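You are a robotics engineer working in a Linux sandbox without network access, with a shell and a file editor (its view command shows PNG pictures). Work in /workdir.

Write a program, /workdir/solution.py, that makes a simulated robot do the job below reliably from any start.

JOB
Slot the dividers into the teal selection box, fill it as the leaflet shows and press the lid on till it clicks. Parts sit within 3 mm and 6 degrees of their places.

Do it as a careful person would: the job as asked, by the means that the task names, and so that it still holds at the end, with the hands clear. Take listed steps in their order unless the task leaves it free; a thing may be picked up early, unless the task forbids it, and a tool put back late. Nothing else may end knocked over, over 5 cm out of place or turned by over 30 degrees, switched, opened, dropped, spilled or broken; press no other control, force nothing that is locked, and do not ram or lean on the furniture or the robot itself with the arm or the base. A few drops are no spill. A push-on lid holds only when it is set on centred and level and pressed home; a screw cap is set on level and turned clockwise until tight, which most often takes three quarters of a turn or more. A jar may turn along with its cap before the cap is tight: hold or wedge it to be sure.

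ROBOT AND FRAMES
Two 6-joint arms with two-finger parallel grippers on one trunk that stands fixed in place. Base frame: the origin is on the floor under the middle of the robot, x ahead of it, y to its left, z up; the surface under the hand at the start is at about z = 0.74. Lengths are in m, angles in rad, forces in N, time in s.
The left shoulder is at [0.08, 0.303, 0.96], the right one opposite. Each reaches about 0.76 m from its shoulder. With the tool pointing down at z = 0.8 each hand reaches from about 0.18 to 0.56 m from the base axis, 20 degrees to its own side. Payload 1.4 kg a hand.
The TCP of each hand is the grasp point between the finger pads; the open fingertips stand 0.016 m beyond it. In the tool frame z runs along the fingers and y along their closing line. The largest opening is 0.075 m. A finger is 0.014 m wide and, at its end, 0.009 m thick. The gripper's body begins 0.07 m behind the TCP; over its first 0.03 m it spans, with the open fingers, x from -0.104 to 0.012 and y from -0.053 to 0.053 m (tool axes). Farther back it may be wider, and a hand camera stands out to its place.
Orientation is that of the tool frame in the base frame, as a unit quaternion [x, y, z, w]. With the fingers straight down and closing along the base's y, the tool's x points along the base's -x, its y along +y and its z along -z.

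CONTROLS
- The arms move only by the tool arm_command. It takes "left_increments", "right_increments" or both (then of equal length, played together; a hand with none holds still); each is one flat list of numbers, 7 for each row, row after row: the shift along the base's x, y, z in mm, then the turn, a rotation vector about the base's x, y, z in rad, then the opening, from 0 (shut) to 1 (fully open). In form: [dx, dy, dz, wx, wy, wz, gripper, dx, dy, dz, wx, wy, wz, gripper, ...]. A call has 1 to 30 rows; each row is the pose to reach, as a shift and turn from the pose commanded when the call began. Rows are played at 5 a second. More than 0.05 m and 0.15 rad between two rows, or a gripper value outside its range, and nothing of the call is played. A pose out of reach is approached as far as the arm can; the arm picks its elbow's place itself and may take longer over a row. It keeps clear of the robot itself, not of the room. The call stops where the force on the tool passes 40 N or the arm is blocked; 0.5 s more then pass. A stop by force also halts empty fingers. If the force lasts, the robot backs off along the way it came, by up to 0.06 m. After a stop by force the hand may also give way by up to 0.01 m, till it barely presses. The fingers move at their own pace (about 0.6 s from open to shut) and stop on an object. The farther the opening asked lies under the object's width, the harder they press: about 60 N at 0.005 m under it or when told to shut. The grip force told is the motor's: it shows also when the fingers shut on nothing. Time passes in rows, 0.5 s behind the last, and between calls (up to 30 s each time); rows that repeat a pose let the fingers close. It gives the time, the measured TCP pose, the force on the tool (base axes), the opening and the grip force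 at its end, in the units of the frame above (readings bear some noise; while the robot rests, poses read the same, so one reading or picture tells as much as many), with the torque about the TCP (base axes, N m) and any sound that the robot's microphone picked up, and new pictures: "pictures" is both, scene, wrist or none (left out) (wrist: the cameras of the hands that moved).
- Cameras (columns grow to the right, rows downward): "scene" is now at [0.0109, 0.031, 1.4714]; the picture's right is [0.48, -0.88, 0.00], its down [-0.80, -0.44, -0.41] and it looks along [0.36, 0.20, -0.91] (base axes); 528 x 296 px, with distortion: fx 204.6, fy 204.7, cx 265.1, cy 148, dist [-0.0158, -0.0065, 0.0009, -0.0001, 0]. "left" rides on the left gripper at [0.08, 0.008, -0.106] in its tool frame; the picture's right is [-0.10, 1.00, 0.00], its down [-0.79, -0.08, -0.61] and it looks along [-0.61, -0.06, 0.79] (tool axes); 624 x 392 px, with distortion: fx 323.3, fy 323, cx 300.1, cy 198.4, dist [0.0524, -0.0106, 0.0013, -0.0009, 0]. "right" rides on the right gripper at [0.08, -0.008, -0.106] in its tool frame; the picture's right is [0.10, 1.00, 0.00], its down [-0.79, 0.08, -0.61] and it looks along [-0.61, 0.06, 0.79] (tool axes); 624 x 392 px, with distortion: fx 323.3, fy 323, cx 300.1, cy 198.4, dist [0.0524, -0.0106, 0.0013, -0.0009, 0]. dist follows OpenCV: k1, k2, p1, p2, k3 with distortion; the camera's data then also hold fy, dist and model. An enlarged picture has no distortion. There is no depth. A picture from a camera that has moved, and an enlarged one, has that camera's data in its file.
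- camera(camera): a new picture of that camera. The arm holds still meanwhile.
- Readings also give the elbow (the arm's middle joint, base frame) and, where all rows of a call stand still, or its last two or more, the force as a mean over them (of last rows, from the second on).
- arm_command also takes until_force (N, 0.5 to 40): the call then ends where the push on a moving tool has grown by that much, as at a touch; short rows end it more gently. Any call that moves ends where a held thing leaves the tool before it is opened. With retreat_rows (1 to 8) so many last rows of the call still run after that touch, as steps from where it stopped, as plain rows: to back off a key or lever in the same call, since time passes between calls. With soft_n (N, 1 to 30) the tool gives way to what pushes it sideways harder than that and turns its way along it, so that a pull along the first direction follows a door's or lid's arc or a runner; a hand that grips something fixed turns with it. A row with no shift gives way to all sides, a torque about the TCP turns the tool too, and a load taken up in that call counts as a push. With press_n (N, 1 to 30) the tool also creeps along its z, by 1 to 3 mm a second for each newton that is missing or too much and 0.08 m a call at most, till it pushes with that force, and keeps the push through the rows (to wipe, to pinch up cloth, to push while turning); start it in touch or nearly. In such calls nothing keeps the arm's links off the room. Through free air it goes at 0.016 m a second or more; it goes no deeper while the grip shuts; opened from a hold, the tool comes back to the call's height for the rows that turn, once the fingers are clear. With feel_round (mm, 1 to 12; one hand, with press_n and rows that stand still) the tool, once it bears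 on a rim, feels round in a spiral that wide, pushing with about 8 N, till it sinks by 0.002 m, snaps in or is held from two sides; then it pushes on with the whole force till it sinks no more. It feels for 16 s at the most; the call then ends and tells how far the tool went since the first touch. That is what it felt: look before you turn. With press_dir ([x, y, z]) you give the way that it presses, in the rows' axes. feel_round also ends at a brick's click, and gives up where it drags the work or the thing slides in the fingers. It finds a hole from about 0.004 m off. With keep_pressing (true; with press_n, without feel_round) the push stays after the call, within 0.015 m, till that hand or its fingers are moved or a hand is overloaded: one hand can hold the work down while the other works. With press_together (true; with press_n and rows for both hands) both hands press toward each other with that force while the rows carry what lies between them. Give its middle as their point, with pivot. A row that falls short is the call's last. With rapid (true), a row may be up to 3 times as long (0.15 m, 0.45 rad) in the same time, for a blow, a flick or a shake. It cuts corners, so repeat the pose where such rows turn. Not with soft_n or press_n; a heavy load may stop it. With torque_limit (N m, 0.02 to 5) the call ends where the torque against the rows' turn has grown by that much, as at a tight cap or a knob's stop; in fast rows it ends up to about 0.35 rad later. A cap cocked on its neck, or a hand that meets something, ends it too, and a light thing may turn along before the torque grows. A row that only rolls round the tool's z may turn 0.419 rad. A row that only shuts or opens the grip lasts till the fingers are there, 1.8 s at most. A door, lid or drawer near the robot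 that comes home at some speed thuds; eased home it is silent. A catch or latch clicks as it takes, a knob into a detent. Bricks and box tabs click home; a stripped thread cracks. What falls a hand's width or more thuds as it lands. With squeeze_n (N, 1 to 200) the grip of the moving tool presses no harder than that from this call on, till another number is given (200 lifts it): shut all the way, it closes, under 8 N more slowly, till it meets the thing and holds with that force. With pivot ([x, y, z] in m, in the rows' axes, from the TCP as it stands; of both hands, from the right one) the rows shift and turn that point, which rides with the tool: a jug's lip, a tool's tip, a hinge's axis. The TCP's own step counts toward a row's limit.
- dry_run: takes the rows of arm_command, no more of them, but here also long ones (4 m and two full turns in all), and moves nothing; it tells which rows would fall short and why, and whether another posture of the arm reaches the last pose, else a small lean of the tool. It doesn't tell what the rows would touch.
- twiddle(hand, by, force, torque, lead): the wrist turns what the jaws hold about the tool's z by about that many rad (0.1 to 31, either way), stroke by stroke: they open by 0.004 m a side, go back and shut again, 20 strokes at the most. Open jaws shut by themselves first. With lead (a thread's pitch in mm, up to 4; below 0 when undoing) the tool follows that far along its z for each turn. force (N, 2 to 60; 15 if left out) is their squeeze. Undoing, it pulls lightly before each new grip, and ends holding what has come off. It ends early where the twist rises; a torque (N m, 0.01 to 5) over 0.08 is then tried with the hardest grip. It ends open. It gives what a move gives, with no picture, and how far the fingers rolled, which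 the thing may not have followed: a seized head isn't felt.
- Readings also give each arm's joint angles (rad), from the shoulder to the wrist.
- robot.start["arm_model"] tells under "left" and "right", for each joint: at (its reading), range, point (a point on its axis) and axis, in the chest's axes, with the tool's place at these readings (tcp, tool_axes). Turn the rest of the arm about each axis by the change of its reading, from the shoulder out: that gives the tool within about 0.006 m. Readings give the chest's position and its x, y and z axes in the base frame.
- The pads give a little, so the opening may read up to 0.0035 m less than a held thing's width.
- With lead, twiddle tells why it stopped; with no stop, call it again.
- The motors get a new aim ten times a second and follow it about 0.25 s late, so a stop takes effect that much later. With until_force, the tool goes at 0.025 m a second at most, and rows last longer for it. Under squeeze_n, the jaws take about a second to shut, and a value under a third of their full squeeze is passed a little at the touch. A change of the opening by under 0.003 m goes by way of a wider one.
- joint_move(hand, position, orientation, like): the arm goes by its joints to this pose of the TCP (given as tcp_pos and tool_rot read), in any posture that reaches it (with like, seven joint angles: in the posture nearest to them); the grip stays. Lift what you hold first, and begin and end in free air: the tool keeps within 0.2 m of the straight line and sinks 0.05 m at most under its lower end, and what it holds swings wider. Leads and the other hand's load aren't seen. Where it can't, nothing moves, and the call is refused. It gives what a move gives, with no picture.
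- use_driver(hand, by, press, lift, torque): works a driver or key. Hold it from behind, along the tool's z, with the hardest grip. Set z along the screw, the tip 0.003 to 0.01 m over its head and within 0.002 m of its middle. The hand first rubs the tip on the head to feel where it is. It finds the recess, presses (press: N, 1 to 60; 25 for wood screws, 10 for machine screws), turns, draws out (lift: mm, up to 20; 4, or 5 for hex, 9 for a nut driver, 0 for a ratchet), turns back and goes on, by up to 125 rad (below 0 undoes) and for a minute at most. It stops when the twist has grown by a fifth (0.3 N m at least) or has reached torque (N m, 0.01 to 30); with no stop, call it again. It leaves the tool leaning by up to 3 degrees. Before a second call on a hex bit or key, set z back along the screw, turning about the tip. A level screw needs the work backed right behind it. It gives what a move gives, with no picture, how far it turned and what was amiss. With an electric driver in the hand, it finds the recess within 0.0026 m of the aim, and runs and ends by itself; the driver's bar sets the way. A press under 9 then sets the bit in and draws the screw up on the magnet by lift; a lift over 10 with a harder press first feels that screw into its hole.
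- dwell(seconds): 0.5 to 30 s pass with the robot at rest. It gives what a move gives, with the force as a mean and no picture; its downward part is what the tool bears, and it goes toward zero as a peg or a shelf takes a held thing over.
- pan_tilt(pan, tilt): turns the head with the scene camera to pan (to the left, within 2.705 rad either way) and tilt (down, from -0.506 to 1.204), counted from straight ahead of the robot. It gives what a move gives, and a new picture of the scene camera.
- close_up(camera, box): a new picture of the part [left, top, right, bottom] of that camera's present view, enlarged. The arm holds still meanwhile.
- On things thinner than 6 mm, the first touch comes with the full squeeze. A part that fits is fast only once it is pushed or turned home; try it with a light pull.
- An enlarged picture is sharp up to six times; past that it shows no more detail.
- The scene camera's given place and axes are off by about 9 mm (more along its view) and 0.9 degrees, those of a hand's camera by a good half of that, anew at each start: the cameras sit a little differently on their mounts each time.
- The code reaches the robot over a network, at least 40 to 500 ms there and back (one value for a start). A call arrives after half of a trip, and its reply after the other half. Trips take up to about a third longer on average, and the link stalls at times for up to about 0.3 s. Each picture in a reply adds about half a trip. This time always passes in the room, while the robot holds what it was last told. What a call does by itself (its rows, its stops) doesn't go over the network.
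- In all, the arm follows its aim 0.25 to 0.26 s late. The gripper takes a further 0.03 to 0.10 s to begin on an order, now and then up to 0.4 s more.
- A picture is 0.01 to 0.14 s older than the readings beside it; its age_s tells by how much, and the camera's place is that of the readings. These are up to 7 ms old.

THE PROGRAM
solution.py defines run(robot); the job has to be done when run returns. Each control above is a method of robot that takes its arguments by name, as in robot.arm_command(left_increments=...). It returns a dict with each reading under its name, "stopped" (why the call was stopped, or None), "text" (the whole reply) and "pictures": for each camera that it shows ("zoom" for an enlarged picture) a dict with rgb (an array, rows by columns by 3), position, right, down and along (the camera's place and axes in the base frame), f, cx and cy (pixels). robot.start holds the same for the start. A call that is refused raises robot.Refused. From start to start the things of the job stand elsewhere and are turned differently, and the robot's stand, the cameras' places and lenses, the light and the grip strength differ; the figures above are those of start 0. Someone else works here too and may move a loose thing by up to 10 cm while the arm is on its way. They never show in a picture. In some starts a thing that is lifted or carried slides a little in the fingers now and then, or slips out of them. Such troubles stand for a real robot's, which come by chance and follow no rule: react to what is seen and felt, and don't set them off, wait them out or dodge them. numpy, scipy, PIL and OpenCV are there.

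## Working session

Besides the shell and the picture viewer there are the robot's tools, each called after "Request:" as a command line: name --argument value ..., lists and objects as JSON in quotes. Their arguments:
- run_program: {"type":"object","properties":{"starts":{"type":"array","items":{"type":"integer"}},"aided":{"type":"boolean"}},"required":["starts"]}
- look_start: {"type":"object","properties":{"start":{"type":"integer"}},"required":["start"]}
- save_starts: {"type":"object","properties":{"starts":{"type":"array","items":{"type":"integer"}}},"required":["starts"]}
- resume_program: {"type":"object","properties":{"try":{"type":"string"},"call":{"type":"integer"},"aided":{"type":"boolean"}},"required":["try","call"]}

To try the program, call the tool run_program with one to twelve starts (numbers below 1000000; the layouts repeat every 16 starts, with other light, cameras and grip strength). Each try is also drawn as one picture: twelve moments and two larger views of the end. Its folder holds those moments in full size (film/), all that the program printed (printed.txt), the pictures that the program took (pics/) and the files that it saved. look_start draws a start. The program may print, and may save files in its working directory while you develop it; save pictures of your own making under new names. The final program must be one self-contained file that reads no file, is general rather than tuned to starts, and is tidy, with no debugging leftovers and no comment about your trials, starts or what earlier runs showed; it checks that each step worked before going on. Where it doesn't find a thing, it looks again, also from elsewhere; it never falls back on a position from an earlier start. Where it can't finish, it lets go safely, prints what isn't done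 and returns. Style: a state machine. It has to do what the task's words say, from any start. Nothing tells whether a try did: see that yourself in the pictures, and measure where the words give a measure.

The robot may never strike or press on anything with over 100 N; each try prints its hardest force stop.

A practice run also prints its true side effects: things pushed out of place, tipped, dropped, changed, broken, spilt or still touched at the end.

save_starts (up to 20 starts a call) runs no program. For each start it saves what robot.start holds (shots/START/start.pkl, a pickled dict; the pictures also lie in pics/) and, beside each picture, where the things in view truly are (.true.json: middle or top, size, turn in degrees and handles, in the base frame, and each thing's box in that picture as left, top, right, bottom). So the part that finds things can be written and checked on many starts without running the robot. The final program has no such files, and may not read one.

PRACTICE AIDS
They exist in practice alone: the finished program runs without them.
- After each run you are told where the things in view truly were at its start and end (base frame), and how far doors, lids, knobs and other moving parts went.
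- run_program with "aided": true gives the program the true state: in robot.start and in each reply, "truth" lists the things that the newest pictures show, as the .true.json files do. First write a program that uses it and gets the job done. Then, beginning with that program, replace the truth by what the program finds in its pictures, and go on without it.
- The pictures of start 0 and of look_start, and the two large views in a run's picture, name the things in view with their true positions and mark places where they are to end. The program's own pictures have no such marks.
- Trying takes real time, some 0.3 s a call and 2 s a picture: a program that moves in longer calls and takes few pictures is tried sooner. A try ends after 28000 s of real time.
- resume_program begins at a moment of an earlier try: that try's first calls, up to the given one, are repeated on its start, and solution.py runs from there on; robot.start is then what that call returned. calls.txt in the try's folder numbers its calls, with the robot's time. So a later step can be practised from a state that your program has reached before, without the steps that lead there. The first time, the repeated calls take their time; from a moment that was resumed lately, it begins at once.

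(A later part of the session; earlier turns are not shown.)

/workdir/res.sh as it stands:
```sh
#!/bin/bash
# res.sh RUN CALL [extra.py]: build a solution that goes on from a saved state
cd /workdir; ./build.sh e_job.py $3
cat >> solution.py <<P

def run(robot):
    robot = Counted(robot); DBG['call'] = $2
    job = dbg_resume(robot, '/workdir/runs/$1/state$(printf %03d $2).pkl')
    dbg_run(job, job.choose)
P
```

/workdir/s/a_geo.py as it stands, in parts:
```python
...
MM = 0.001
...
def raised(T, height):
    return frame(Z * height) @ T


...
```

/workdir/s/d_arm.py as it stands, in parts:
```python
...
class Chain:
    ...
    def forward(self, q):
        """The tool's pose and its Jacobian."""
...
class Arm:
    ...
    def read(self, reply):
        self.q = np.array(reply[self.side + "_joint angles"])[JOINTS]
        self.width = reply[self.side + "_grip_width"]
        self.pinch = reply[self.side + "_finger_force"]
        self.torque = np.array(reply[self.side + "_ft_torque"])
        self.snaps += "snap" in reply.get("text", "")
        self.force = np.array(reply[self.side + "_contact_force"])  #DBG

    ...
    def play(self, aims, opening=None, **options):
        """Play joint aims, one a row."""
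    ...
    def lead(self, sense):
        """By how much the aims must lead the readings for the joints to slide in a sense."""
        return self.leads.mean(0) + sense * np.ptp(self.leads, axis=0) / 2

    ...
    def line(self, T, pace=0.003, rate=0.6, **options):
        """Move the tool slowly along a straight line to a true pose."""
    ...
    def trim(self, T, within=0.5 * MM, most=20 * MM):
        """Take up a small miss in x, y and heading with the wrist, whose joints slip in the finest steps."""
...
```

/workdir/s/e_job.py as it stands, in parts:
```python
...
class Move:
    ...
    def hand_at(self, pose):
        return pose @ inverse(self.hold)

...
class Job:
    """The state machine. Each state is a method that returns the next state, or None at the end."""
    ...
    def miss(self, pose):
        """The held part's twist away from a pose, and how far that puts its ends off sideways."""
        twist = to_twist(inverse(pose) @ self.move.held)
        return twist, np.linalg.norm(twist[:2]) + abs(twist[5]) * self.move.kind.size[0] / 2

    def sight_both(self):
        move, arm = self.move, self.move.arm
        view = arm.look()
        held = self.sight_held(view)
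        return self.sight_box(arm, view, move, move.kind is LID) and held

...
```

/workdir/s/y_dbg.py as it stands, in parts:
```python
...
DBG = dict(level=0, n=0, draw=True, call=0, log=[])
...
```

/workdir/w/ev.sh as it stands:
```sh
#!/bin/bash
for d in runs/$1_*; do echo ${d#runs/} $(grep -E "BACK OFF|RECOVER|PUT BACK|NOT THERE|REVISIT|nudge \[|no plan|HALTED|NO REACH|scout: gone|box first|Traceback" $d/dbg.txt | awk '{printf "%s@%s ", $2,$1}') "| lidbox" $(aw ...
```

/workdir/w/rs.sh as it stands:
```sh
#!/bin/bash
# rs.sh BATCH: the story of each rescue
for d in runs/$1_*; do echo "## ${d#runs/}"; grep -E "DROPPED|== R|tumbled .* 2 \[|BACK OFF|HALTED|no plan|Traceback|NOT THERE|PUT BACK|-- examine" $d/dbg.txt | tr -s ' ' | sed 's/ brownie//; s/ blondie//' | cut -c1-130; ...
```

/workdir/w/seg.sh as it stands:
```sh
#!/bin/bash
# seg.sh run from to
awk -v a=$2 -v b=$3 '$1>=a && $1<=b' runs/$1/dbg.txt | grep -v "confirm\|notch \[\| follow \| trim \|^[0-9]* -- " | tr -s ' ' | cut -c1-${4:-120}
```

```bash
cd /workdir; w/ev.sh 060; w/rs.sh 060; python3 w/slips.py 60 | tail -20; ls runs/059_start201/fit76* runs/059_start201/fit80* runs/059_start201/fit88*; cat w/mont.py
```

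```text
060_start272 nudge@227 nudge@338 | lidbox 0.70 0.73 0.84 0.68
060_start273 nudge@371 nudge@387 nudge@402 BACK@468 nudge@516 | lidbox 0.95 0.94 0.95 0.97 0.96
060_start274 nudge@235 nudge@340 nudge@458 | lidbox 1.00 1.00 1.00 1.00
060_start275 HALTED@206 RECOVER@206 nudge@283 REVISIT@498 nudge@505 | lidbox 0.96 0.97 0.96 0.91 1.00
060_start276 BACK@47 nudge@431 | lidbox 0.90 0.90 0.88 0.99
060_start277 nudge@276 BACK@345 nudge@380 HALTED@403 RECOVER@403 REVISIT@578 nudge@586 nudge@597 REVISIT@609 | lidbox 0.79 0.78 0.88 0.64
060_start278 nudge@228 nudge@449 | lidbox 0.99 0.99 0.99 0.99
060_start279 no@40 no@48 no@48 no@56 scout:@260 nudge@379 | lidbox 0.99 1.00 1.00 0.97 0.99
060_start280 BACK@175 no@177 REVISIT@436 nudge@444 | lidbox 0.46 0.44 0.84 0.60
060_start281 RECOVER@125 RECOVER@518 RECOVER@545 RECOVER@558 PUT@562 | lidbox 0.95 0.86 0.90 0.85 0.84 0.80 0.89 0.88 0.92 0.90 0.92 0.82
060_start282 nudge@295 BACK@457 no@459 | lidbox 1.00 1.00 0.97
060_start283 nudge@345 nudge@356 nudge@397 RECOVER@473 HALTED@476 RECOVER@476 nudge@520 RECOVER@559 RECOVER@579 RECOVER@605 PUT@609 RECOVER@645 RECOVER@660 RECOVER@678 PUT@682 | lidbox 0.93 0.95 1.00 0.97 0.96 0.99 1.00 0.90 0.91 0.92 0.97 0.99 1.00 0.94 0.94 0.92 0.92 0.96 0.97 1.00 0.99
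## 060_start272
## 060_start273
468 BACK OFF
## 060_start274
## 060_start275
206 HALTED in grasp stopped in row 5 (left hand): the held thing left the tool; the commanded pose is now the measured one
## 060_start276
47 BACK OFF
## 060_start277
345 BACK OFF
403 HALTED in carry stopped in row 12 (left hand): the held thing left the tool; the commanded pose is now the measured one
430 tumbled pistach 2 [452.4 223.5 760.3] tilt 91 merit 3.9
430 == R pistachio ('left', 'cost 1.0 lying -1.58 pitch 0.7>-0.6 yaw -1.8>2.0 tilt -0.28 depth 0 pick 0.3 roll 0.00')
## 060_start278
## 060_start279
40 no plan for notch-up divider 0
48 no plan for notch-up divider 0
48 no plan for notch-up divider 0
56 no plan for notch-up divider 0
## 060_start280
175 BACK OFF
177 no plan for raspberry 0
## 060_start281
562 PUT BACK
## 060_start282
457 BACK OFF
459 no plan for lid 0
## 060_start283
476 HALTED in recover stopped in row 1 (left hand): the held thing left the tool; the commanded pose is now the measured one
609 PUT BACK
682 PUT BACK
0
runs/059_start201/fit760_547.jpg
runs/059_start201/fit766_548.jpg
runs/059_start201/fit802_572.jpg
runs/059_start201/fit805_573.jpg
runs/059_start201/fit883_621.jpg
runs/059_start201/fit886_622.jpg
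import cv2,sys,numpy as np
def mont(fs,out,cols=2,scale=1.0,label=True):
    ims=[cv2.imread(f) if isinstance(f,str) else f for f in fs]
    H=max(i.shape[0] for i in ims); W=max(i.shape[1] for i in ims)
    t=[]
    for f,i in zip(fs,ims):
        c=np.zeros((H,W,3),np.uint8); c[:i.shape[0],:i.shape[1]]=i
        if label and isinstance(f,str): cv2.putText(c,f.split('/')[-1][:-4],(3,14),0,0.5,(0,0,255),1)
        t.append(c)
    while len(t)%cols: t.append(np.zeros((H,W,3),np.uint8))
    m=np.vstack([np.hstack(t[r:r+cols]) for r in range(0,len(t),cols)])
    if scale!=1: m=cv2.resize(m,None,fx=scale,fy=scale,interpolation=cv2.INTER_CUBIC if scale>1 else cv2.INTER_AREA)
    cv2.imwrite(out,m)
if __name__=='__main__':
    mont(sys.argv[4:],sys.argv[1],int(sys.argv[2]),float(sys.argv[3]))/workdir/w/slips.py:20: SyntaxWarning: invalid escape sequence '\['
  ev=[l.split()[1]+'@'+l.split()[0] for l in m if re.search('RECOVER|PUT BACK|NOT THERE|nudge \[',l)]
```

```bash
cd /workdir; R=runs/059_start201; python3 w/mont.py /tmp/m.png 3 0.5 $R/fit760_547.jpg $R/fit766_548.jpg $R/fit802_572.jpg $R/fit805_573.jpg $R/fit883_621.jpg $R/fit886_622.jpg; w/rs.sh 059 | sed -n '/start201/,/start20[2-9]/p' | head -60
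```

```text
## 059_start201
218 DROPPED toffee [0.5 0.1 0.8]
244 tumbled toffee 2 [453.6 26.4 764.5] tilt 86 merit 1.9
244 == R toffee ('left', 'cost 8.1 lying 1.50 pitch 0.1>0.0 yaw -1.6>1.6 tilt 1.60 depth -14 pick 5.1 roll -0.03')
289 tumbled toffee 2 [522. 251. 760.9] tilt 88 merit 4.2
289 == R toffee ('left', 'cost 0.8 lying -1.53 pitch 0.7>-0.6 yaw -1.6>-2.4 tilt -0.23 depth 0 pick 0.3 roll 0.00')
443 DROPPED toffee [0.4 0.1 0.8]
469 tumbled toffee 2 [421.4 128.3 754.1] tilt 179 merit 4.8
469 == R toffee ('left', 'cost 4.3 lying 3.13 pitch 0.6>-0.6 yaw -0.1>-1.6 tilt -1.95 depth 0 pick 0.3 roll -0.02')
508 tumbled toffee 2 [352.6 248.5 758.6] tilt 89 merit 4.5
508 == R toffee ('left', 'cost 1.0 lying -1.55 pitch 0.6>-0.6 yaw -1.6>-2.4 tilt -0.35 depth 0 pick 0.1 roll 0.02')
603 DROPPED pistachio [0.5 0.1 0.8]
628 tumbled pistach 2 [493.4 111.5 761. ] tilt 18 merit 3.6
628 == R pistachio ('left', 'cost 0.3 lying -0.31 pitch 0.1>-0.2 yaw 0.6>0.0 tilt -0.01 depth 0 pick 0.3 roll -0.01')
665 HALTED in grasp stopped in row 9 (left hand): the held thing left the tool; the commanded pose is now the measured one
731 DROPPED pistachio [ 0.4 -0.1 0.8]
756 tumbled pistach 2 [351.7 -62.6 768.2] tilt 90 merit 2.2
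756 == R pistachio ('right', 'cost 6.1 lying 1.57 pitch -0.4>0.7 yaw 1.7>0.8 tilt 0.47 depth -15 pick 3.9 roll -0.01')
773 BACK OFF
798 tumbled pistach 2 [348.8 -66.4 768.4] tilt 98 merit 1.9
798 == R pistachio ('left', 'cost 6.1 lying -1.70 pitch 0.0>-0.1 yaw -1.5>0.0 tilt -1.60 depth -14 pick 3.0 roll 0.00')
812 BACK OFF
837 tumbled pistach 2 [351.3 -47.7 750.7] tilt 66 merit 1.6
837 == R pistachio ('left', 'cost 12.0 lying -1.16 pitch 0.2>-0.6 yaw -1.6>-2.4 tilt -0.36 depth -18 pick 11.1 roll -0.00')
854 BACK OFF
879 tumbled pistach 2 [348.2 -61.7 767.5] tilt 90 merit 1.9
879 == R pistachio ('left', 'cost 6.5 lying -1.56 pitch 0.0>0.0 yaw -1.6>0.0 tilt -1.56 depth -14 pick 3.5 roll 0.02')
893 BACK OFF
918 tumbled pistach 2 [348. -62.1 768.2] tilt 90 merit 1.9
918 == R pistachio ('right', 'cost 5.8 lying 1.57 pitch -0.4>0.7 yaw 1.6>0.8 tilt 0.47 depth -15 pick 3.7 roll 0.00')
934 BACK OFF
959 tumbled pistach 2 [348.5 -61.8 767.7] tilt 90 merit 1.7
959 == R pistachio ('left', 'cost 6.4 lying -1.57 pitch 0.0>0.0 yaw -1.6>0.0 tilt -1.57 depth -14 pick 3.4 roll 0.02')
972 BACK OFF
997 tumbled pistach 2 [348.7 -61.5 766.8] tilt 90 merit 2.0
997 == R pistachio ('left', 'cost 7.0 lying -1.57 pitch 0.0>0.0 yaw -1.6>0.0 tilt -1.57 depth -14 pick 4.0 roll 0.03')
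1010 BACK OFF
1035 tumbled pistach 2 [353. -57.7 765.7] tilt 77 merit 1.6
1035 == R pistachio ('right', 'cost 8.6 lying 1.33 pitch -0.4>0.7 yaw 1.6>0.8 tilt 0.23 depth -18 pick 7.4 roll -0.22')
1049 BACK OFF
1074 tumbled pistach 2 [348.7 -61.5 767.3] tilt 89 merit 2.0
1074 == R pistachio ('right', 'cost 6.7 lying 1.56 pitch -0.4>0.7 yaw 1.6>0.8 tilt 0.46 depth -15 pick 4.6 roll -0.03')
1087 BACK OFF
1091 HALTED in survey out of reach
1096 HALTED in survey out of reach
1101 HALTED in survey out of reach
1126 tumbled pistach 2 [350.7 -64.7 765.9] tilt 94 merit 2.2
1126 == R pistachio ('left', 'cost 8.1 lying -1.64 pitch 0.0>-0.1 yaw -1.6>0.0 tilt -1.54 depth -14 pick 5.0 roll 0.06')
1139 BACK OFF
1164 tumbled pistach 2 [349.6 -61.9 767.8] tilt 90 merit 2.0
1164 == R pistachio ('left', 'cost 7.0 lying -1.57 pitch 0.0>0.0 yaw -1.6>0.0 tilt -1.57 depth -14 pick 4.0 roll 0.07')
1179 BACK OFF
1204 tumbled pistach 2 [348.7 -61.1 767.2] tilt 90 merit 1.9
1204 == R pistachio ('left', 'cost 6.6 lying -1.57 pitch 0.0>0.0 yaw -1.6>0.0 tilt -1.57 depth -14 pick 3.6 roll 0.01')
1220 BACK OFF
1286 -- examine
1290 tumbled pistach 2 [354.3 -64.3 804.3] tilt 0 merit 2.9
1290 == R pistachio ('left', 'cost 0.0 lying 0.00 pitch 0.2>0.2 yaw -1.5>0.0 tilt 0.00 depth 0 pick 0.0 roll -0.00')
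1441 no plan for pistachio 0
1457 no plan for pistachio 0
```

View /tmp/m.png

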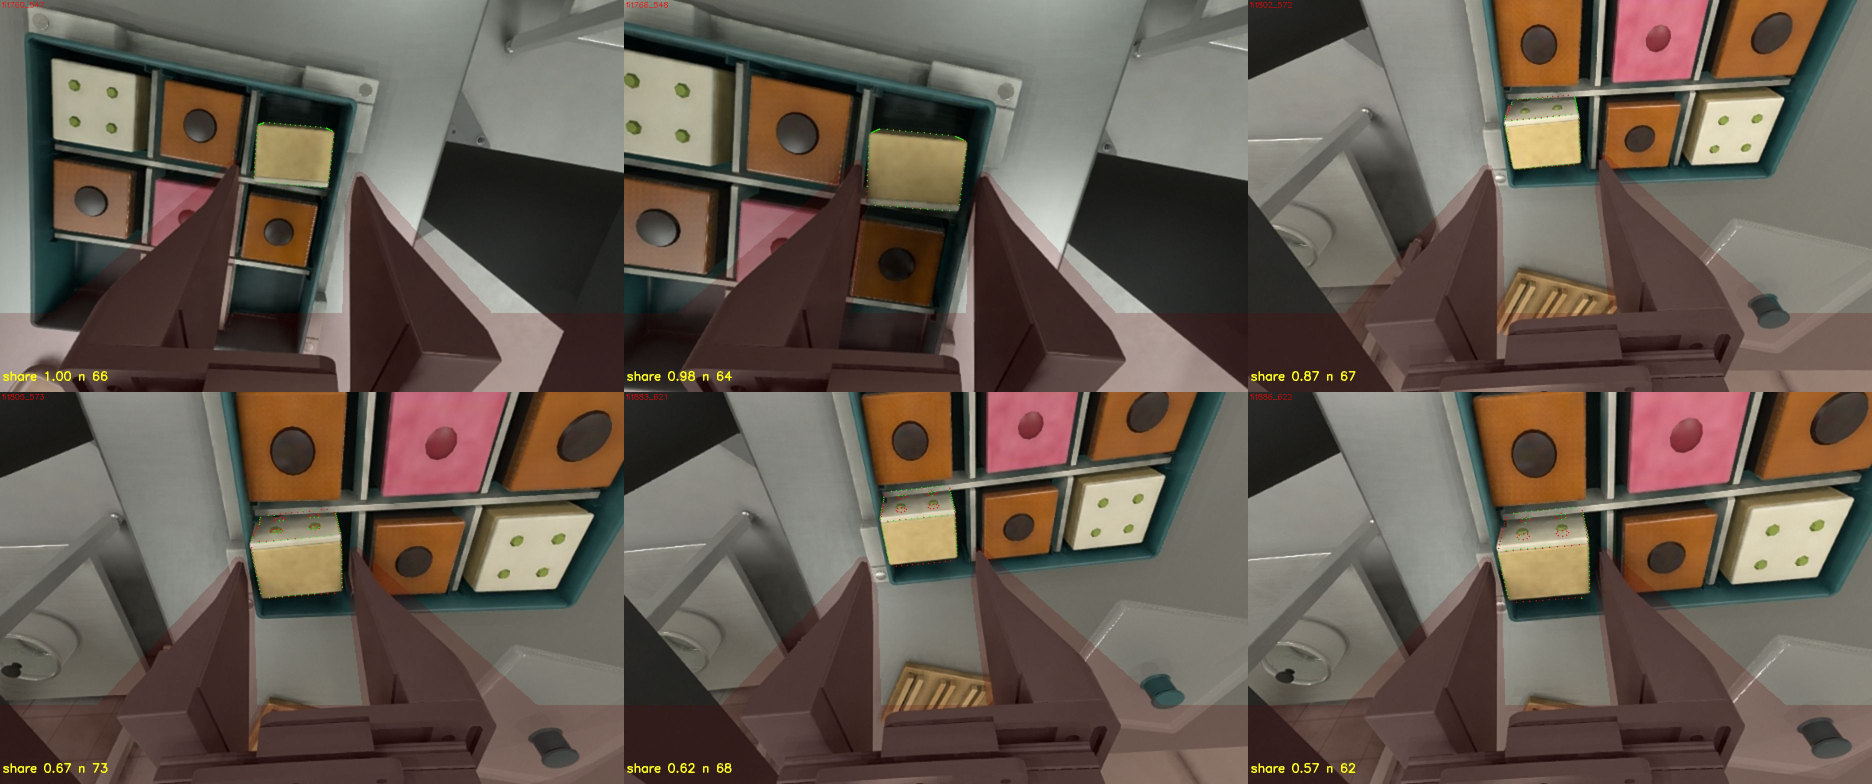

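```bash
cd /workdir; w/seg.sh 060_start281 490 610 | grep -v "^[0-9]* found\| box " | head -120
```

```text
493 placed pistach [-52.3 52.3] world [-0.2 0.6] -0.4 deg share 0.98
496 placed raspber [0. 0.] world [-0.2 -0.9] 0.1 deg share 1.00
496 placed toffee [ 0. -52.3] world [1.3 0.2] 0.2 deg share 0.58
496 placed toffee [52.3 0. ] world [0.7 1.2] 0.2 deg share 1.00
496 placed toffee [-52.3 0. ] world [-1. 0.7] -0.1 deg share 0.99
496 placed toffee [ 0. 52.3] world [-1.4 0.5] -0.1 deg share 1.00
496 placed pistach [ 52.3 -52.3] world [ 0. -0.6] 0.5 deg share 1.00
496 placed pistach [-52.3 -52.3] world [-0.1 1.3] 0.2 deg share 1.00
496 placed pistach [52.3 52.3] world [-0.9 0.5] -0.0 deg share 1.00
496 placed pistach [-52.3 52.3] world [-0.1 0.6] -0.4 deg share 1.00
496 == 13 lid right [ 544.1 -267.2 773.2] yaw -108>89 pitch 0.0
498 square lid -18.0 deg, 236.3
500 aim [-1.7 0.3 -0.7 -3.2 0.4 0.3] share 1.00 s 0.5
500 miss [-1.2 0.1 0.7 -0.7 1. 0.4]
502 last look [-1.1 -0. -0.3 -0. 0.4 -0. ] share 1.00
503 clasp 26.0/34.1
504 clasp 26.0/34.1
504 grasp off [-0.4 -0. 0.2 3.5 2.1 -0.4] width 26.0 34.1
506 seek held [ 0.1 0.1 0.2 3.3 -0.8 0. ] share 1.00 n 20 w 26.0
506 square lid 0.5 deg, 93.2
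509 seek held [-0.2 0. 0.4 0.9 -0.3 0. ] share 1.00 n 20 w 26.0
511 seek held [ 0.2 0. -0.4 0.4 -1.8 0. ] share 1.00 n 20 w 26.0
511 align [-0.1 0. -1.3 1.4 -3. 2.2]
513 seek held [-0. 0. -0. -0.8 -1.4 0. ] share 1.00 n 20 w 26.0
513 lid near [-0.6 0.5 8.8 1.9 -2.5 2.3]
516 lid trimmed [-0.2 0.1 9.1 3.5 -7.6 -1.5]
518 pressed [-0.2 -0.7 -1.2 -8. -6.7 -0.5] False
518 RECOVER 25.9 [393.6 -10.7 807.8]
523 seek held [-0.4 0. 0.2 2.9 1.3 -0. ] share 1.00 n 20 w 26.3
523 square lid -0.5 deg, 80.4
525 seek held [-0.4 0. 0.4 -1.1 -0.6 -0. ] share 0.95 n 19 w 26.3
527 seek held [ 0.4 0. -0.4 -0.5 -1.3 0. ] share 1.00 n 20 w 25.9
527 align [ 0.8 -0.6 -0.2 -0.8 -2.9 -0.5]
530 seek held [ 0. -0. -0. -0.7 -0.4 -0. ] share 1.00 n 20 w 25.9
530 align [ 0.2 1.2 -0.1 6.1 -1.3 1.7]
536 seek held [ 0.1 0. -0.2 -0.5 -0.3 0. ] share 1.00 n 20 w 25.9
536 align [ 1.2 -0. -0.7 6.4 -10.9 4.5]
538 seek held [-0. 0. 0. -0.5 -0.3 0. ] share 1.00 n 20 w 25.9
538 align [ 0.1 0.7 -0.3 8.4 -6.9 3.4]
540 seek held [-0.2 -0. 0.2 -0.8 -0.6 -0. ] share 1.00 n 20 w 25.9
540 lid near [-0.2 1.6 7.8 7.9 3.4 -0.8]
543 lid trimmed [-0.3 -0.2 8. 7.7 -2. 2.4]
545 pressed [ 0.1 0.5 -2.7 -1.3 -0.1 -2.7] False
545 RECOVER 25.9 [392.3 -9.8 806.2]
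550 seek held [ 0.1 0. -0.1 1. 0.2 0. ] share 1.00 n 20 w 25.9
550 square lid 0.0 deg, 87.6
552 seek held [ 0.1 -0. -0.2 -0.7 0.7 0. ] share 1.00 n 20 w 25.9
554 seek held [-0.1 0. 0.1 -0.3 -0.7 -0. ] share 1.00 n 20 w 25.9
554 align [-0.2 0.5 0.3 -0.8 3. -1. ]
556 seek held [-0. 0. -0. -0.2 -0.7 0. ] share 1.00 n 20 w 25.9
556 lid near [ 0.2 -0. 8.6 -0.7 -2.4 -1.7]
556 lid trimmed [ 0.2 -0. 8.6 -0.7 -2.4 -1.7]
558 pressed [ 0.8 -0.5 -1.3 -9.2 -3.9 -1.7] False
558 RECOVER 25.9 [393.6 -9.6 807.7]
562 PUT BACK
579 square lid -18.6 deg, 459.6
579 survey ['lid']
579 == 13 lid right [ 544.6 -270.9 773.4] yaw -109>89 pitch 0.0
581 square lid -18.0 deg, 249.7
583 aim [-0.3 0.9 -0.1 -1.7 -4. -0. ] share 1.00 s 0.3
583 miss [-0.2 -2.7 3.5 3.4 -9.7 -6.5]
586 last look [-0.1 0.7 0.1 0.2 0. 0. ] share 1.00
587 clasp 26.1/28.4
588 clasp 25.8/34.1
588 grasp off [-0.8 0. 0.1 1.5 0.4 0.6] width 25.8 34.1
590 seek held [ 0.2 0.1 -0.2 5.5 -0.7 0. ] share 1.00 n 20 w 25.8
590 square lid 0.0 deg, 116.9
593 seek held [-0.1 0. 0.1 1.9 -0.2 0. ] share 0.90 n 18 w 25.8
595 seek held [ 0.1 0. -0.2 0.6 -1. 0. ] share 1.00 n 20 w 25.8
595 align [-0.5 -0.2 -1.6 1.2 0.5 -2.5]
597 seek held [-0.1 -0. 0.1 -0.8 -1.3 -0. ] share 1.00 n 20 w 25.8
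597 lid near [-0.6 0. 8.5 -0.3 -3. -1.5]
598 lid trimmed [-0.4 -0. 8.5 2.9 -7.7 -5.5]
600 ! None ['heard: snap']
600 pressed [ 0.2 -0.8 -3.1 -2.5 -2.3 1.5] True
606 placed lid [0. 0.] world [0.7 0. ] -0.0 deg share 0.84
609 placed lid [0. 0.] world [-0.5 0. ] 0.0 deg share 1.00
```

```bash
cd /workdir; w/seg.sh 060_start283 535 730 | grep -v "^[0-9]* found\| box " | head -150
```

```text
536 aim [ 0.4 -0.7 -0.5 6.1 -7.4 0.1] share 1.00 s 0.4
536 miss [ 0.6 0.1 2.1 -9.3 -13.9 -2.8]
540 last look [ 0.8 -0.6 0.2 -0.1 -0.3 0. ] share 1.00
541 clasp 25.9/40.1
542 clasp 26.1/39.5
542 grasp off [ 0.4 0. 0.2 10.2 -13.8 -0.5] width 26.1 39.5
544 seek held [ 0.5 0.1 -0.7 4.5 -1.6 0. ] share 1.00 n 21 w 26.1
544 square lid 0.0 deg, 30.5
546 seek held [-0.3 0. 0.6 -1. 0.9 0. ] share 1.00 n 20 w 25.8
548 seek held [ 0.3 0. -0.5 0.8 -1. 0. ] share 1.00 n 20 w 25.8
548 align [ 0.8 0.7 -4.6 2.3 4.5 1.6]
550 seek held [ 0. 0. -0. -0.1 -0.2 0. ] share 1.00 n 20 w 25.8
550 align [ 0.3 0.6 -4.3 -1.6 7.9 -0.9]
552 seek held [-0.1 0. 0.1 -0.5 -1. -0. ] share 1.00 n 20 w 25.8
552 lid near [0.9 0.9 7.3 7.7 2.8 0.5]
557 lid trimmed [ 0.9 0. 8.2 -0.3 7.4 0.5]
559 pressed [ 1. -0.2 -3.2 -3.2 -1.4 -1.5] False
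559 RECOVER 25.8 [391.4 -64.5 806.7]
564 seek held [ 0.3 0. -0.2 0. -0.8 0. ] share 1.00 n 20 w 25.8
564 square lid 0.5 deg, 64.9
566 seek held [-0.3 0. 0.6 -0.4 1.3 0. ] share 1.00 n 20 w 25.8
568 seek held [ 0.3 0. -0.5 -0.6 -1.3 0. ] share 1.00 n 20 w 25.8
568 align [ 0.9 0.7 -0.4 6.8 -0.1 3.4]
572 seek held [ 0. -0. -0.1 -1.4 -0.8 0. ] share 1.00 n 21 w 25.8
572 align [ 1.2 -0.3 -1. 1.8 -4. 4.1]
574 seek held [ 0. 0. -0. -0.6 -0.4 0. ] share 1.00 n 21 w 25.8
574 align [-0.1 -0.2 -0.7 -3.1 6.1 -0.2]
576 seek held [-0.1 -0. 0.2 -0.9 -1. -0. ] share 1.00 n 21 w 25.8
576 lid near [-1.2 0.7 11. -2.2 4.7 -0.3]
577 lid trimmed [ 0.3 0.3 11.7 -6.8 0.8 -0.3]
579 pressed [-1.9 0.8 0.7 -1.5 -6.5 5.7] False
579 RECOVER 25.8 [390.3 -67.5 810.7]
584 seek held [ 0.9 0. -0.8 0.2 -3.5 0. ] share 1.00 n 20 w 25.9
584 square lid -0.5 deg, 37.1
586 seek held [-0.3 0. 0.5 -2.1 -0.1 -0. ] share 1.00 n 21 w 26.0
588 seek held [ 0.2 0. -0.4 -0.4 -2.5 0. ] share 1.00 n 21 w 26.0
588 align [-1.2 -1. 0.8 -3.3 -2.2 -4.1]
592 seek held [-0.1 0. 0.1 -1.6 -1.7 0. ] share 1.00 n 21 w 26.0
592 align [ 0.7 0.7 0.4 13. -22.1 5.2]
598 seek held [-0. 0. -0. -1.1 -2. 0. ] share 1.00 n 21 w 26.0
598 align [ 0.2 -0.2 1.4 9.2 -14.6 1.5]
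600 seek held [-0. 0. 0. -1.1 -1.6 -0. ] share 1.00 n 21 w 26.0
600 lid near [-1.1 -0.1 9. 1.1 -0.6 -7.9]
603 lid trimmed [ 0.2 0.6 9.5 7.1 -8.8 0.2]
605 pressed [-1.5 0.1 -0.4 0.5 -1.3 -3.9] False
605 RECOVER 26.0 [390.8 -67.5 810.3]
609 PUT BACK
625 square lid 1.0 deg, 403.6
625 survey ['lid']
625 == 13 lid right [ 516.7 -321.2 773.2] yaw 91>90 pitch 0.0
627 square lid 0.5 deg, 57.1
629 aim [-1.2 1. -1.3 10.1 -3.3 -0.3] share 1.00 s 0.6
629 miss [-1.4 -0.4 2.3 1.4 -6.9 -3.6]
632 last look [ 1.9 -1.3 0.7 -0.3 -0.6 0. ] share 1.00
633 clasp 25.9/39.8
634 clasp 25.9/39.4
634 grasp off [ 2.5 -0. -0.3 5.3 -14.3 2.7] width 25.9 39.4
636 seek held [ 0.4 0.1 -0.5 5.8 -1.1 -0. ] share 1.00 n 20 w 25.9
636 square lid -1.0 deg, 20.1
638 seek held [-0.4 0. 0.6 -0.1 0.5 -0. ] share 1.00 n 20 w 25.9
640 seek held [ 0.3 0. -0.6 0.3 -1.1 0. ] share 1.00 n 20 w 25.9
640 align [-0.3 -0.3 -3. 7.2 -0.8 -1.7]
642 seek held [ 0. -0. -0. -0.2 -0.3 0. ] share 1.00 n 20 w 25.9
642 lid near [-1.2 0.3 8.5 4.1 4.4 -0.3]
643 lid trimmed [ 0.2 -0.4 9.4 2.2 -2.5 -0.3]
645 pressed [-1.4 0.3 1. 3.3 5.1 -4.3] False
645 RECOVER 25.9 [390.7 -68.7 811.4]
650 seek held [ 1.3 0. -0.9 2.6 -4.6 0. ] share 1.00 n 21 w 25.9
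650 square lid 0.0 deg, 39.7
652 seek held [-0.3 0. 0.5 1. -0. -0. ] share 1.00 n 20 w 25.9
654 seek held [ 0.2 0. -0.4 -0.9 -2.4 0. ] share 1.00 n 20 w 25.9
654 align [-0.5 -0.4 -1.3 -0.2 -2. 0.8]
656 seek held [-0.2 0. 0.2 -0.8 -1.9 -0. ] share 1.00 n 20 w 25.9
656 lid near [-0.5 0.1 10.2 -3.3 -3.1 -1.2]
658 lid trimmed [ -0.3 0.5 10.6 4. -11.5 -0. ]
660 pressed [-1.3 1. 0.4 -0.3 -0.6 -1.2] False
660 RECOVER 25.9 [390.3 -69.7 811.5]
665 seek held [ 0.2 0. -0.3 -0.7 -2.2 0. ] share 1.00 n 20 w 25.9
665 square lid 0.0 deg, 36.6
667 seek held [-0.4 0. 0.7 -0.2 -0.2 -0. ] share 1.00 n 20 w 25.9
669 seek held [ 0.2 0. -0.5 -0.8 -2.2 0. ] share 1.00 n 20 w 25.9
669 align [ 1.9 -0.6 -0.1 -3.9 -3.3 0.7]
674 seek held [-0. 0. -0. -0.7 -1.4 -0. ] share 1.00 n 20 w 25.9
674 align [ 0.7 0.3 -0. 3. -3.6 3.4]
676 seek held [-0.1 0. 0.1 -0.5 -1.5 -0. ] share 1.00 n 20 w 25.9
676 lid near [ 0.4 -0. 9.2 -0.1 -0.8 1.8]
676 lid trimmed [ 0.4 -0. 9.2 -0.1 -0.8 1.8]
678 pressed [-0.3 0.8 -0.3 -6.7 -2.5 0.9] False
678 RECOVER 26.1 [390.6 -68.9 810.9]
682 PUT BACK
698 square lid 1.0 deg, 392.9
698 survey ['lid']
698 == 13 lid right [ 516.3 -324.8 773.3] yaw 91>90 pitch 0.0
700 square lid 1.0 deg, 56.8
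702 aim [-0.6 -1.1 -1. 6.2 -4.6 -0.1] share 1.00 s 0.5
702 miss [ 1.5 -1.4 2.7 -6.8 -11.7 -2.3]
705 last look [ 0.5 -0.7 0.5 -0.2 -0. -0. ] share 1.00
706 clasp 26.1/39.7
707 clasp 26.1/39.4
707 grasp off [ 0.9 -0. -0.8 6.4 -0.1 -0.7] width 26.1 39.4
709 seek held [-0.1 0.1 0. 6.5 -0.2 0. ] share 1.00 n 20 w 26.1
709 square lid 0.0 deg, 29.5
711 seek held [-0.1 -0. 0.2 -0.8 0.8 -0. ] share 1.00 n 20 w 26.1
713 seek held [ 0.1 0. -0.1 0.5 -0.6 0. ] share 1.00 n 20 w 26.1
713 align [-0.4 0.4 -1.8 2.4 3.9 -4.3]
715 seek held [-0. 0. 0. 0.1 -0.4 -0. ] share 1.00 n 20 w 26.1
715 lid near [-0.9 0.8 8.1 3. -1.3 0.2]
717 lid trimmed [-0.3 0.1 9.1 3.3 -7.8 -1.7]
719 ! None ['heard: snap']
719 pressed [ 1. -1.2 -3.6 -6.2 -9.1 -4.7] True
725 placed lid [0. 0.] world [0.4 0. ] -0.0 deg share 0.75
728 placed lid [0. 0.] world [-0.8 -0.2] 0.0 deg share 1.00
```

```bash
cd /workdir; grep -n -A22 "def press_lid" s_bak_056/e_job.py; for d in runs/05[0-9]_* runs/060_*; do echo ${d#runs/} $(grep -E " pressed |lid trimmed" $d/dbg.txt | tr -s ' ' | sed 's/\[ /[/' | cut -d' ' -f2- | sed 's/lid trimmed/T/; s/pressed/P/' | tr '\n' ' ' | cut -c1-250); done | tail -70
```

```text
649:    def press_lid(self):
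650-        move, arm = self.move, self.move.arm
651-        arm.line(move.hand_at(raised(self.place, 9 * MM)), 0.003, 0.3)
652-        seen = self.sight_both()
653-        dbg("lid near", self.miss(self.place)[0] * 1000)  #DBG
654-        arm.trim(move.hand_at(self.place))
655-        dbg("lid trimmed", self.miss(self.place)[0] * 1000)  #DBG
656-        if seen and self.miss(self.place)[1] < 2.5 * MM:
657-            arm.line(move.hand_at(raised(self.place, 2 * MM)), 0.003, 0)
658-            with suppress(Halted):
659-                arm.grip(0, 10, press_n=30, press_dir=[0, 0, -1])
660-            arm.aim = None
661-            dbg("pressed", self.miss(self.place)[0] * 1000, "snap" in arm.heard)  #DBG
662-            if self.miss(self.place)[0][2] < (3 if "snap" in arm.heard else -2) * MM:
663-                return self.let_go
664-        return self.recover
665-
666-    def let_go(self):
667-        self.release()
668-        return self.inspect
669-
670-    # -- states: checking and mending
671-
050_start233
050_start236
050_start237
050_start239
050_start240
051_start238
052_start238
053_start238
054_start233
054_start237
054_start240
055_start248 T [0.4 -0.2 8.2 1.1 4.7 -0.1] P [-0.7 0. -3. 5.7 9.3 1.9] True
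055_start249 T [0. -0.2 9.3 7. -4.9 -1.1] P [-0.1 0.4 -2.4 2.7 -6.1 -0. ] True
055_start250 T [-0.6 0.2 10. -7.2 3.6 0.4] P [1.1 -0.6 -3.8 -12.9 -10.4 10.6] True
055_start251 T [-0.7 -0.4 8.9 17.1 -24.4 -2.1] P [-0.3 -0.6 -2.7 -1.3 -1.4 -1.3] True
055_start252 T [-1.4 0.2 11.7 10.2 -2. -0.2] P [-0.4 0.7 5. 7.1 3.5 0.2] False T [0.3 -0.8 13.2 -19.3 -1.2 -2.2] P [1.8 0.3 -4.8 -5.8 -11.8 4.6] True
055_start253 T [-0.4 0.3 9.1 0.3 -3.3 -1.3] P [0.7 0.5 -4.3 0.3 -12.2 0.7] True
055_start254 T [-0.2 -0.5 9.9 -0.4 4. 0.7] P [0.5 -0.2 -3.8 -2.2 20.2 0. ] True
055_start255 T [0.2 -0.2 11.9 6. -6.1 0.5] P [3.7 -1.4 6.4 -6.5 -30.6 2. ] False T [0.6 0.7 12. -16.2 12.2 4.8] P [3.8 1. -2.1 -15.6 -15.6 12.7] False
055_start256 T [0. 0.3 10.4 -1.7 -1.4 -1.2] P [-0.4 0.1 -3.9 -1.4 16.2 -2.3] True
055_start257 T [-0.1 -0.6 9.3 -0.5 -1.9 -1.4] P [-0. -0.4 -3.9 -1.3 -1.3 -0.4] True
055_start258 T [-0.5 0.4 12. 5.1 -6. -0.3] P [0.2 -0.1 4.9 18.3 -6.4 -2.7] False T [0. 0. 9.2 10.3 -2.9 1.8] P [0.9 -0.3 -2.1 7. -3.6 -3.4] True
055_start259
056_start260 T [-0.1 0.5 5.1 6.1 -3. 1.8] P [1.3 -1.1 -2.8 -2.7 -11.8 -0.2] True
056_start261 T [-0.6 -0.5 4.7 -16. -21.4 -0.6] P [1.1 -0.3 -2.9 -9.5 -18.4 -0.9] True
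056_start262 T [0.2 1.4 7.2 -9.5 -0.9 2.2] P [1.5 0.3 -4.2 -7.2 -8.3 8.9] True
056_start263 T [-0. -0.6 8. -4.4 -2.5 4.9] P [-0.7 -0.6 -4.2 -14.9 12.5 -2.3] True
056_start264 T [0.6 0.3 9.4 11.2 3.6 2.1] P [0.1 -0.1 -3. 6.2 5.8 -0.4] True
056_start265 T [-0.4 1.1 9. -13.7 -10.3 2.5] P [1.2 0.8 -2.3 -2.4 -14.1 -0.6] True
056_start266 T [0.3 -0. 9.9 -2. -0.1 1. ] P [2.4 -0. -3.8 -6.4 -10.4 3.8] True
056_start267 T [-0.3 -0.5 9.2 -2.4 -0.5 -0.6] P [1. -0.3 -2.9 -3.5 -5.4 8.4] True
056_start268 T [0.5 0. 10.4 -1.9 -0.7 1.3] P [1.7 -0. -4.6 -2.1 -1. -2.7] True
056_start269 T [0.1 -0.2 7.2 3. 0.1 -1.6] P [0.3 -1.1 -4.3 -4.3 -5.1 -2.6] True
056_start270 T [0.1 -0.1 8.3 3.2 -5.9 -0.8] P [0.1 -1.3 -1.2 -13.1 6.7 -4.1] False T [0.5 -0.1 9.5 5.4 1.5 -0.2] P [-0.6 -1.3 -1.5 -8.5 4. -4.3] False T [-0.3 -0. 9.1 -7.3 4. 0.9] P [0.5 -0.4 -1.4 -6.6 6.5 2.9] False T [-0.3 -0. 8.3 3.5 3.1 -0.6] P [-0.4 -0.7 -1.
056_start271 T [-0.2 0.2 10.5 7.5 -10.9 0.4] P [7.5 -4.4 5.1 -20.1 -48.5 4.2] False T [-0.1 0. 10.5 -3.4 5.7 -1.1] P [7.8 -1.2 4.9 -5.6 -36.4 1.9] False T [1.1 -0.3 12.3 -13.9 9.5 1.4] P [10.9 -3.8 5.9 -10.7 -56.8 -4.6] False T [-0.5 0.3 9.5 4.1 -0.2 -1.1] P [0.4
057_start200
057_start201
057_start202
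057_start203
057_start224
057_start241
058_start200
058_start201
058_start202 T [0.2 0.2 7.9 -3.1 -0.8 -0.6] P [1.4 -0. -3.6 -8. -13.1 5.4] True
058_start204 T [0.2 -0.5 10.6 -5.6 5.3 -0.6] P [0.8 -0.5 -3.9 -15.5 -0.6 -6.4] True
058_start205 T [0.8 0.3 10.3 3.7 8.9 -0.9] P [1.4 -0.7 -4.1 -7.4 -1.7 -2.8] True
058_start206 T [-0.1 0.2 9.1 4.3 -3.2 -1.9] P [-0.7 -1.4 -3.2 -5.4 9.5 2.1] True
059_start200 T [0.1 -0. 9.1 3.5 1.3 1.4] P [0.2 0.4 5.9 0.6 -2.8 0.4] False T [0.7 0.2 7.3 -4.6 9.9 -0.2] P [1.4 0.1 -5.4 -3.6 -1.3 -3.5] True
059_start201
059_start202 T [0.4 0.5 9.7 -6.3 0.2 -0.1] P [1.9 -0.6 -3.8 -9.8 -11.4 -3. ] True
059_start207
059_start208 T [-0.2 -0.3 6.4 2.2 2.2 -1.1] P [0.6 -0.4 -2.5 -1.5 -5. 3. ] False
059_start209
059_start210 T [0.4 -0.7 7.4 2.3 1.8 -2.1] P [-0.4 1. -3.5 12.3 0.1 0.9] True
059_start211 T [-0.7 0.1 8.8 2.4 -5.6 1.1] P [0.3 0.3 -4.5 -1. -5.4 -2.9] True
060_start272 T [-0.2 -0.1 8.9 -7.4 -4.7 0.4] P [-2. 0.7 -3.7 -3.3 18.7 -2.7] True
060_start273 T [-0.4 -0.4 10.3 3.7 -9. 0.4] P [0.9 -1.4 -3.8 -8.4 -5.4 3.3] True
060_start274 T [-0.2 0.1 8. -4. 1.3 0.7] P [0.6 -0.8 -3.2 6.8 0.8 1.7] True
060_start275 T [-0.4 0.3 8.1 10.2 -2.9 -2.3] P [1. 0.6 -4.2 0.3 -6.9 -0.2] True
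060_start276 T [-0.3 -0.1 9.1 4.7 -19.9 -0.9] P [1. 0.4 -3.7 -5.4 -13.1 2.8] True
060_start277 T [0.3 -0.4 9.1 4.4 -7.5 4.8] P [0.2 -1.1 -3. -1.2 -11. -1.9] True
060_start278 T [-0.3 -0.2 7.3 -2.8 0.2 2.2] P [1.1 -0.6 -2.2 -1.1 -5.9 2.2] True
060_start279 T [0.1 0.2 5.4 -1.2 3.2 -3.4] P [-0.9 -0.6 -3. -5.4 16.2 -6.5] True
060_start280 T [0.4 0.2 5.8 10.1 -2.2 0.1] P [-0.9 -0.4 -5.8 -3. 1. -7.3] True
060_start281 T [-0.2 0.1 9.1 3.5 -7.6 -1.5] P [-0.2 -0.7 -1.2 -8. -6.7 -0.5] False T [-0.3 -0.2 8. 7.7 -2. 2.4] P [0.1 0.5 -2.7 -1.3 -0.1 -2.7] False T [0.2 -0. 8.6 -0.7 -2.4 -1.7] P [0.8 -0.5 -1.3 -9.2 -3.9 -1.7] False T [-0.4 -0. 8.5 2.9 -7.7 -5.5] P [0.2 -0.8
060_start282 T [0.8 0.6 7.4 -5.6 4.3 1.2] P [1.2 -0.1 -3.6 -8.1 -5. -6.2] True
060_start283 T [0.9 0. 8.2 -0.3 7.4 0.5] P [1. -0.2 -3.2 -3.2 -1.4 -1.5] False T [0.3 0.3 11.7 -6.8 0.8 -0.3] P [-1.9 0.8 0.7 -1.5 -6.5 5.7] False T [0.2 0.6 9.5 7.1 -8.8 0.2] P [-1.5 0.1 -0.4 0.5 -1.3 -3.9] False T [0.2 -0.4 9.4 2.2 -2.5 -0.3] P [-1.4 0.3 1. 3.3
```

```bash
cd /workdir; sed -n '515,521p;543,547p;556,560p;598,602p' runs/060_start281/calls.txt | cut -c1-400
```

```text
515 760.2 s arm_command
516 761.4 s arm_command
517 763.0 s arm_command
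518 765.6 s arm_command
519 765.8 s camera
520 765.9 s close_up
521 766.9 s joint_move
543 791.5 s arm_command
544 793.2 s arm_command
545 795.8 s arm_command
546 795.9 s camera
547 796.1 s close_up
556 807.4 s camera
557 809.2 s arm_command
558 811.8 s arm_command
559 811.9 s camera
560 812.1 s close_up
598 882.9 s arm_command
599 884.5 s arm_command
600 887.2 s arm_command
601 888.0 s joint_move
602 889.4 s arm_command
```

```bash
cd /workdir; ls runs/060_start283/state*.pkl runs/060_start281/state*.pkl runs/056_start270/state*.pkl runs/059_start208/state*.pkl runs/056_start255/state*.pkl runs/055_start255/state*.pkl runs/056_start271/state*.pkl 2>/dev/null | awk -F/ '{a[$2]=a[$2]" "$3} END{for(k in a) print k, a[k]}' | sed 's/state//g; s/.pkl//g'; grep -n "== 13" runs/060_start283/dbg.txt runs/060_start281/dbg.txt runs/056_start270/dbg.txt runs/059_start208/dbg.txt runs/055_start255/dbg.txt runs/056_start271/dbg.txt; grep " pressed" runs/056_start270/dbg.txt runs/056_start271/dbg.txt; ls runs/060_start283/pics | tail -60 | tr '\n' ' '
```

```text
059_start208  040 051 065 098 126 158 188 226 252 283 309 376 409 480 513 550 588 615 644 675 681 684 711 717
060_start281  040 084 146 190 219 248 286 319 349 390 411 436 462 493 496 579 606 609
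056_start270  040 065 094 131 172 214 257 288 323 349 466 493 523 569 602 603 680 754
056_start271  040 051 082 112 143 189 215 241 272 297 326 352 378 411 445 473 476 589 615 618
060_start283  040 080 107 137 166 200 234 273 315 362 406 428 455 491 529 532 625 698 725 728
055_start255  040 066 105 143 184 208 214 255 318 346 393 414 442 467 501 504 570 573
runs/060_start283/dbg.txt:1074:532 == 13 lid right [ 517.5 -319.9  773.4] yaw 91>90 pitch 0.0
runs/060_start283/dbg.txt:1239:625 == 13 lid right [ 516.7 -321.2  773.2] yaw 91>90 pitch 0.0
runs/060_start283/dbg.txt:1357:698 == 13 lid right [ 516.3 -324.8  773.3] yaw 91>90 pitch 0.0
runs/060_start281/dbg.txt:1057:496 == 13 lid right [ 544.1 -267.2  773.2] yaw -108>89 pitch 0.0
runs/060_start281/dbg.txt:1195:579 == 13 lid right [ 544.6 -270.9  773.4] yaw -109>89 pitch 0.0
runs/056_start270/dbg.txt:1237:603 == 13 lid right [ 515.7 -348.4  773.3] yaw 86>90 pitch 0.0
runs/056_start270/dbg.txt:1367:680 == 13 lid right [ 516.  -350.5  773.5] yaw 88>90 pitch 0.0
runs/056_start270/dbg.txt:1489:754 == 13 lid right [ 514.9 -354.3  773.1] yaw 87>90 pitch 0.0
runs/059_start208/dbg.txt:1347:684 == 13 lid right [ 415.  -199.   773.4] yaw -97>180 pitch 0.0
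runs/055_start255/dbg.txt:1011:504 == 13 lid right [ 530.7 -111.4  773.4] yaw 77>91 pitch 0.4
runs/056_start271/dbg.txt:972:476 == 13 lid right [ 541.1 -113.2  773.4] yaw 75>89 pitch 0.4
runs/056_start271/dbg.txt:1173:589 == 13 lid right [ 543.7 -116.9  773.2] yaw 70>89 pitch 0.4
runs/056_start270/dbg.txt:626 pressed [  0.1  -1.3  -1.2 -13.1   6.7  -4.1] False
runs/056_start270/dbg.txt:642 pressed [-0.6 -1.3 -1.5 -8.5  4.  -4.3] False
runs/056_start270/dbg.txt:660 pressed [ 0.5 -0.4 -1.4 -6.6  6.5  2.9] False
runs/056_start270/dbg.txt:698 pressed [-0.4 -0.7 -1.7 -7.3 -0.6 -4.6] False
runs/056_start270/dbg.txt:720 pressed [ 1.8 -0.1 -1.3 -5.9  1.4  6.3] False
runs/056_start270/dbg.txt:734 pressed [ 0.6 -0.7 -0.8 -6.5 -1.1  3.4] False
runs/056_start270/dbg.txt:780 pressed [ -0.3  -1.2  -1.4 -14.7   7.5  -1.7] False
runs/056_start271/dbg.txt:516 pressed [  7.5  -4.4   5.1 -20.1 -48.5   4.2] False
runs/056_start271/dbg.txt:540 pressed [  7.8  -1.2   4.9  -5.6 -36.4   1.9] False
runs/056_start271/dbg.txt:569 pressed [ 10.9  -3.8   5.9 -10.7 -56.8  -4.6] False
runs/056_start271/dbg.txt:609 pressed [  0.4   0.2  -3.   -4.9 -11.8   3.5] True
701_right.json 701_right.png 703_right.json 703_right.png 706_right.json 706_right.png 708_right.json 708_right.png 713_right.json 713_right.png 714_zoom.json 714_zoom.png 717_right.json 717_right.png 719_right.json 719_right.png 721_right.json 721_right.png 726_right.json 726_right.png 728_right.json 728_right.png 731_right.json 731_right.png 732_zoom.json 732_zoom.png 744_zoom.json 744_zoom.png 745_zoom.json 745_zoom.png 746_zoom.json 746_zoom.png 747_zoom.json 747_zoom.png 748_zoom.json 748_zoom.png 749_zoom.json 749_zoom.png 750_zoom.json 750_zoom.png 751_zoom.json 751_zoom.png 753_right.json 753_right.png 755_right.json 755_right.png 758_right.json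 758_right.png 762_right.json 762_right.png 764_right.json 764_right.png 766_right.json 766_right.png 768_right.json 768_right.png 778_right.json 778_right.png 781_zoom.json 781_zoom.png 
```

```bash
cd /workdir; cat > s/x21.py <<'P'

DBG['level'] = 0
def press_lid(self):
    move, arm = self.move, self.move.arm
    snaps = arm.snaps
    def log(t): print(t, self.miss(self.place)[0] * 1000, 'F', arm.force, 'T', arm.torque * 100, 'aim', None if arm.aim is None else (arm.aim - arm.chain.forward(arm.q)[0])[:3, 3] * 1000, arm.snaps - snaps, [l for l in self.robot.last['text'].split('\n') if not l.startswith(('left_', 'right_', 'chest', 'head', 'clock', 'left joints', 'right joints', 'truth'))])
    arm.line(move.hand_at(raised(self.place, 9 * MM)), 0.003, 0.3)
    seen = self.sight_both()
    arm.trim(move.hand_at(self.place)); log('trim')
    arm.line(move.hand_at(raised(self.place, 2 * MM)), 0.003, 0); log('down')
    base = arm.q + arm.lead(0)
    for n, rows in ((30, 10), (30, 10), (30, 25)):
        try: arm.play([base] * rows, 0, press_n=n, press_dir=[0, 0, -1])
        except Halted as e: print('halt', e); break
        log('press %d' % n)
        if arm.snaps > snaps: return None
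    for k in range(8):
        try:
            r = self.robot.arm_command(**{arm.side + '_increments': [0, 0, -1.5, 0, 0, 0, 0, 0, 0, -3, 0, 0, 0, 0, 0, 0, -3, 0, 0, 0, 0, 0, 0, -3, 0, 0, 0, 0]}, pictures='none')
            arm.read(r); log('push %d' % k)
            if r['stopped'] or arm.snaps > snaps: break
        except Exception as e: print(e); break
    return None
Job.press_lid = press_lid
P
./res.sh 060_start283 532 x21.py
```

```text
(no output)
```

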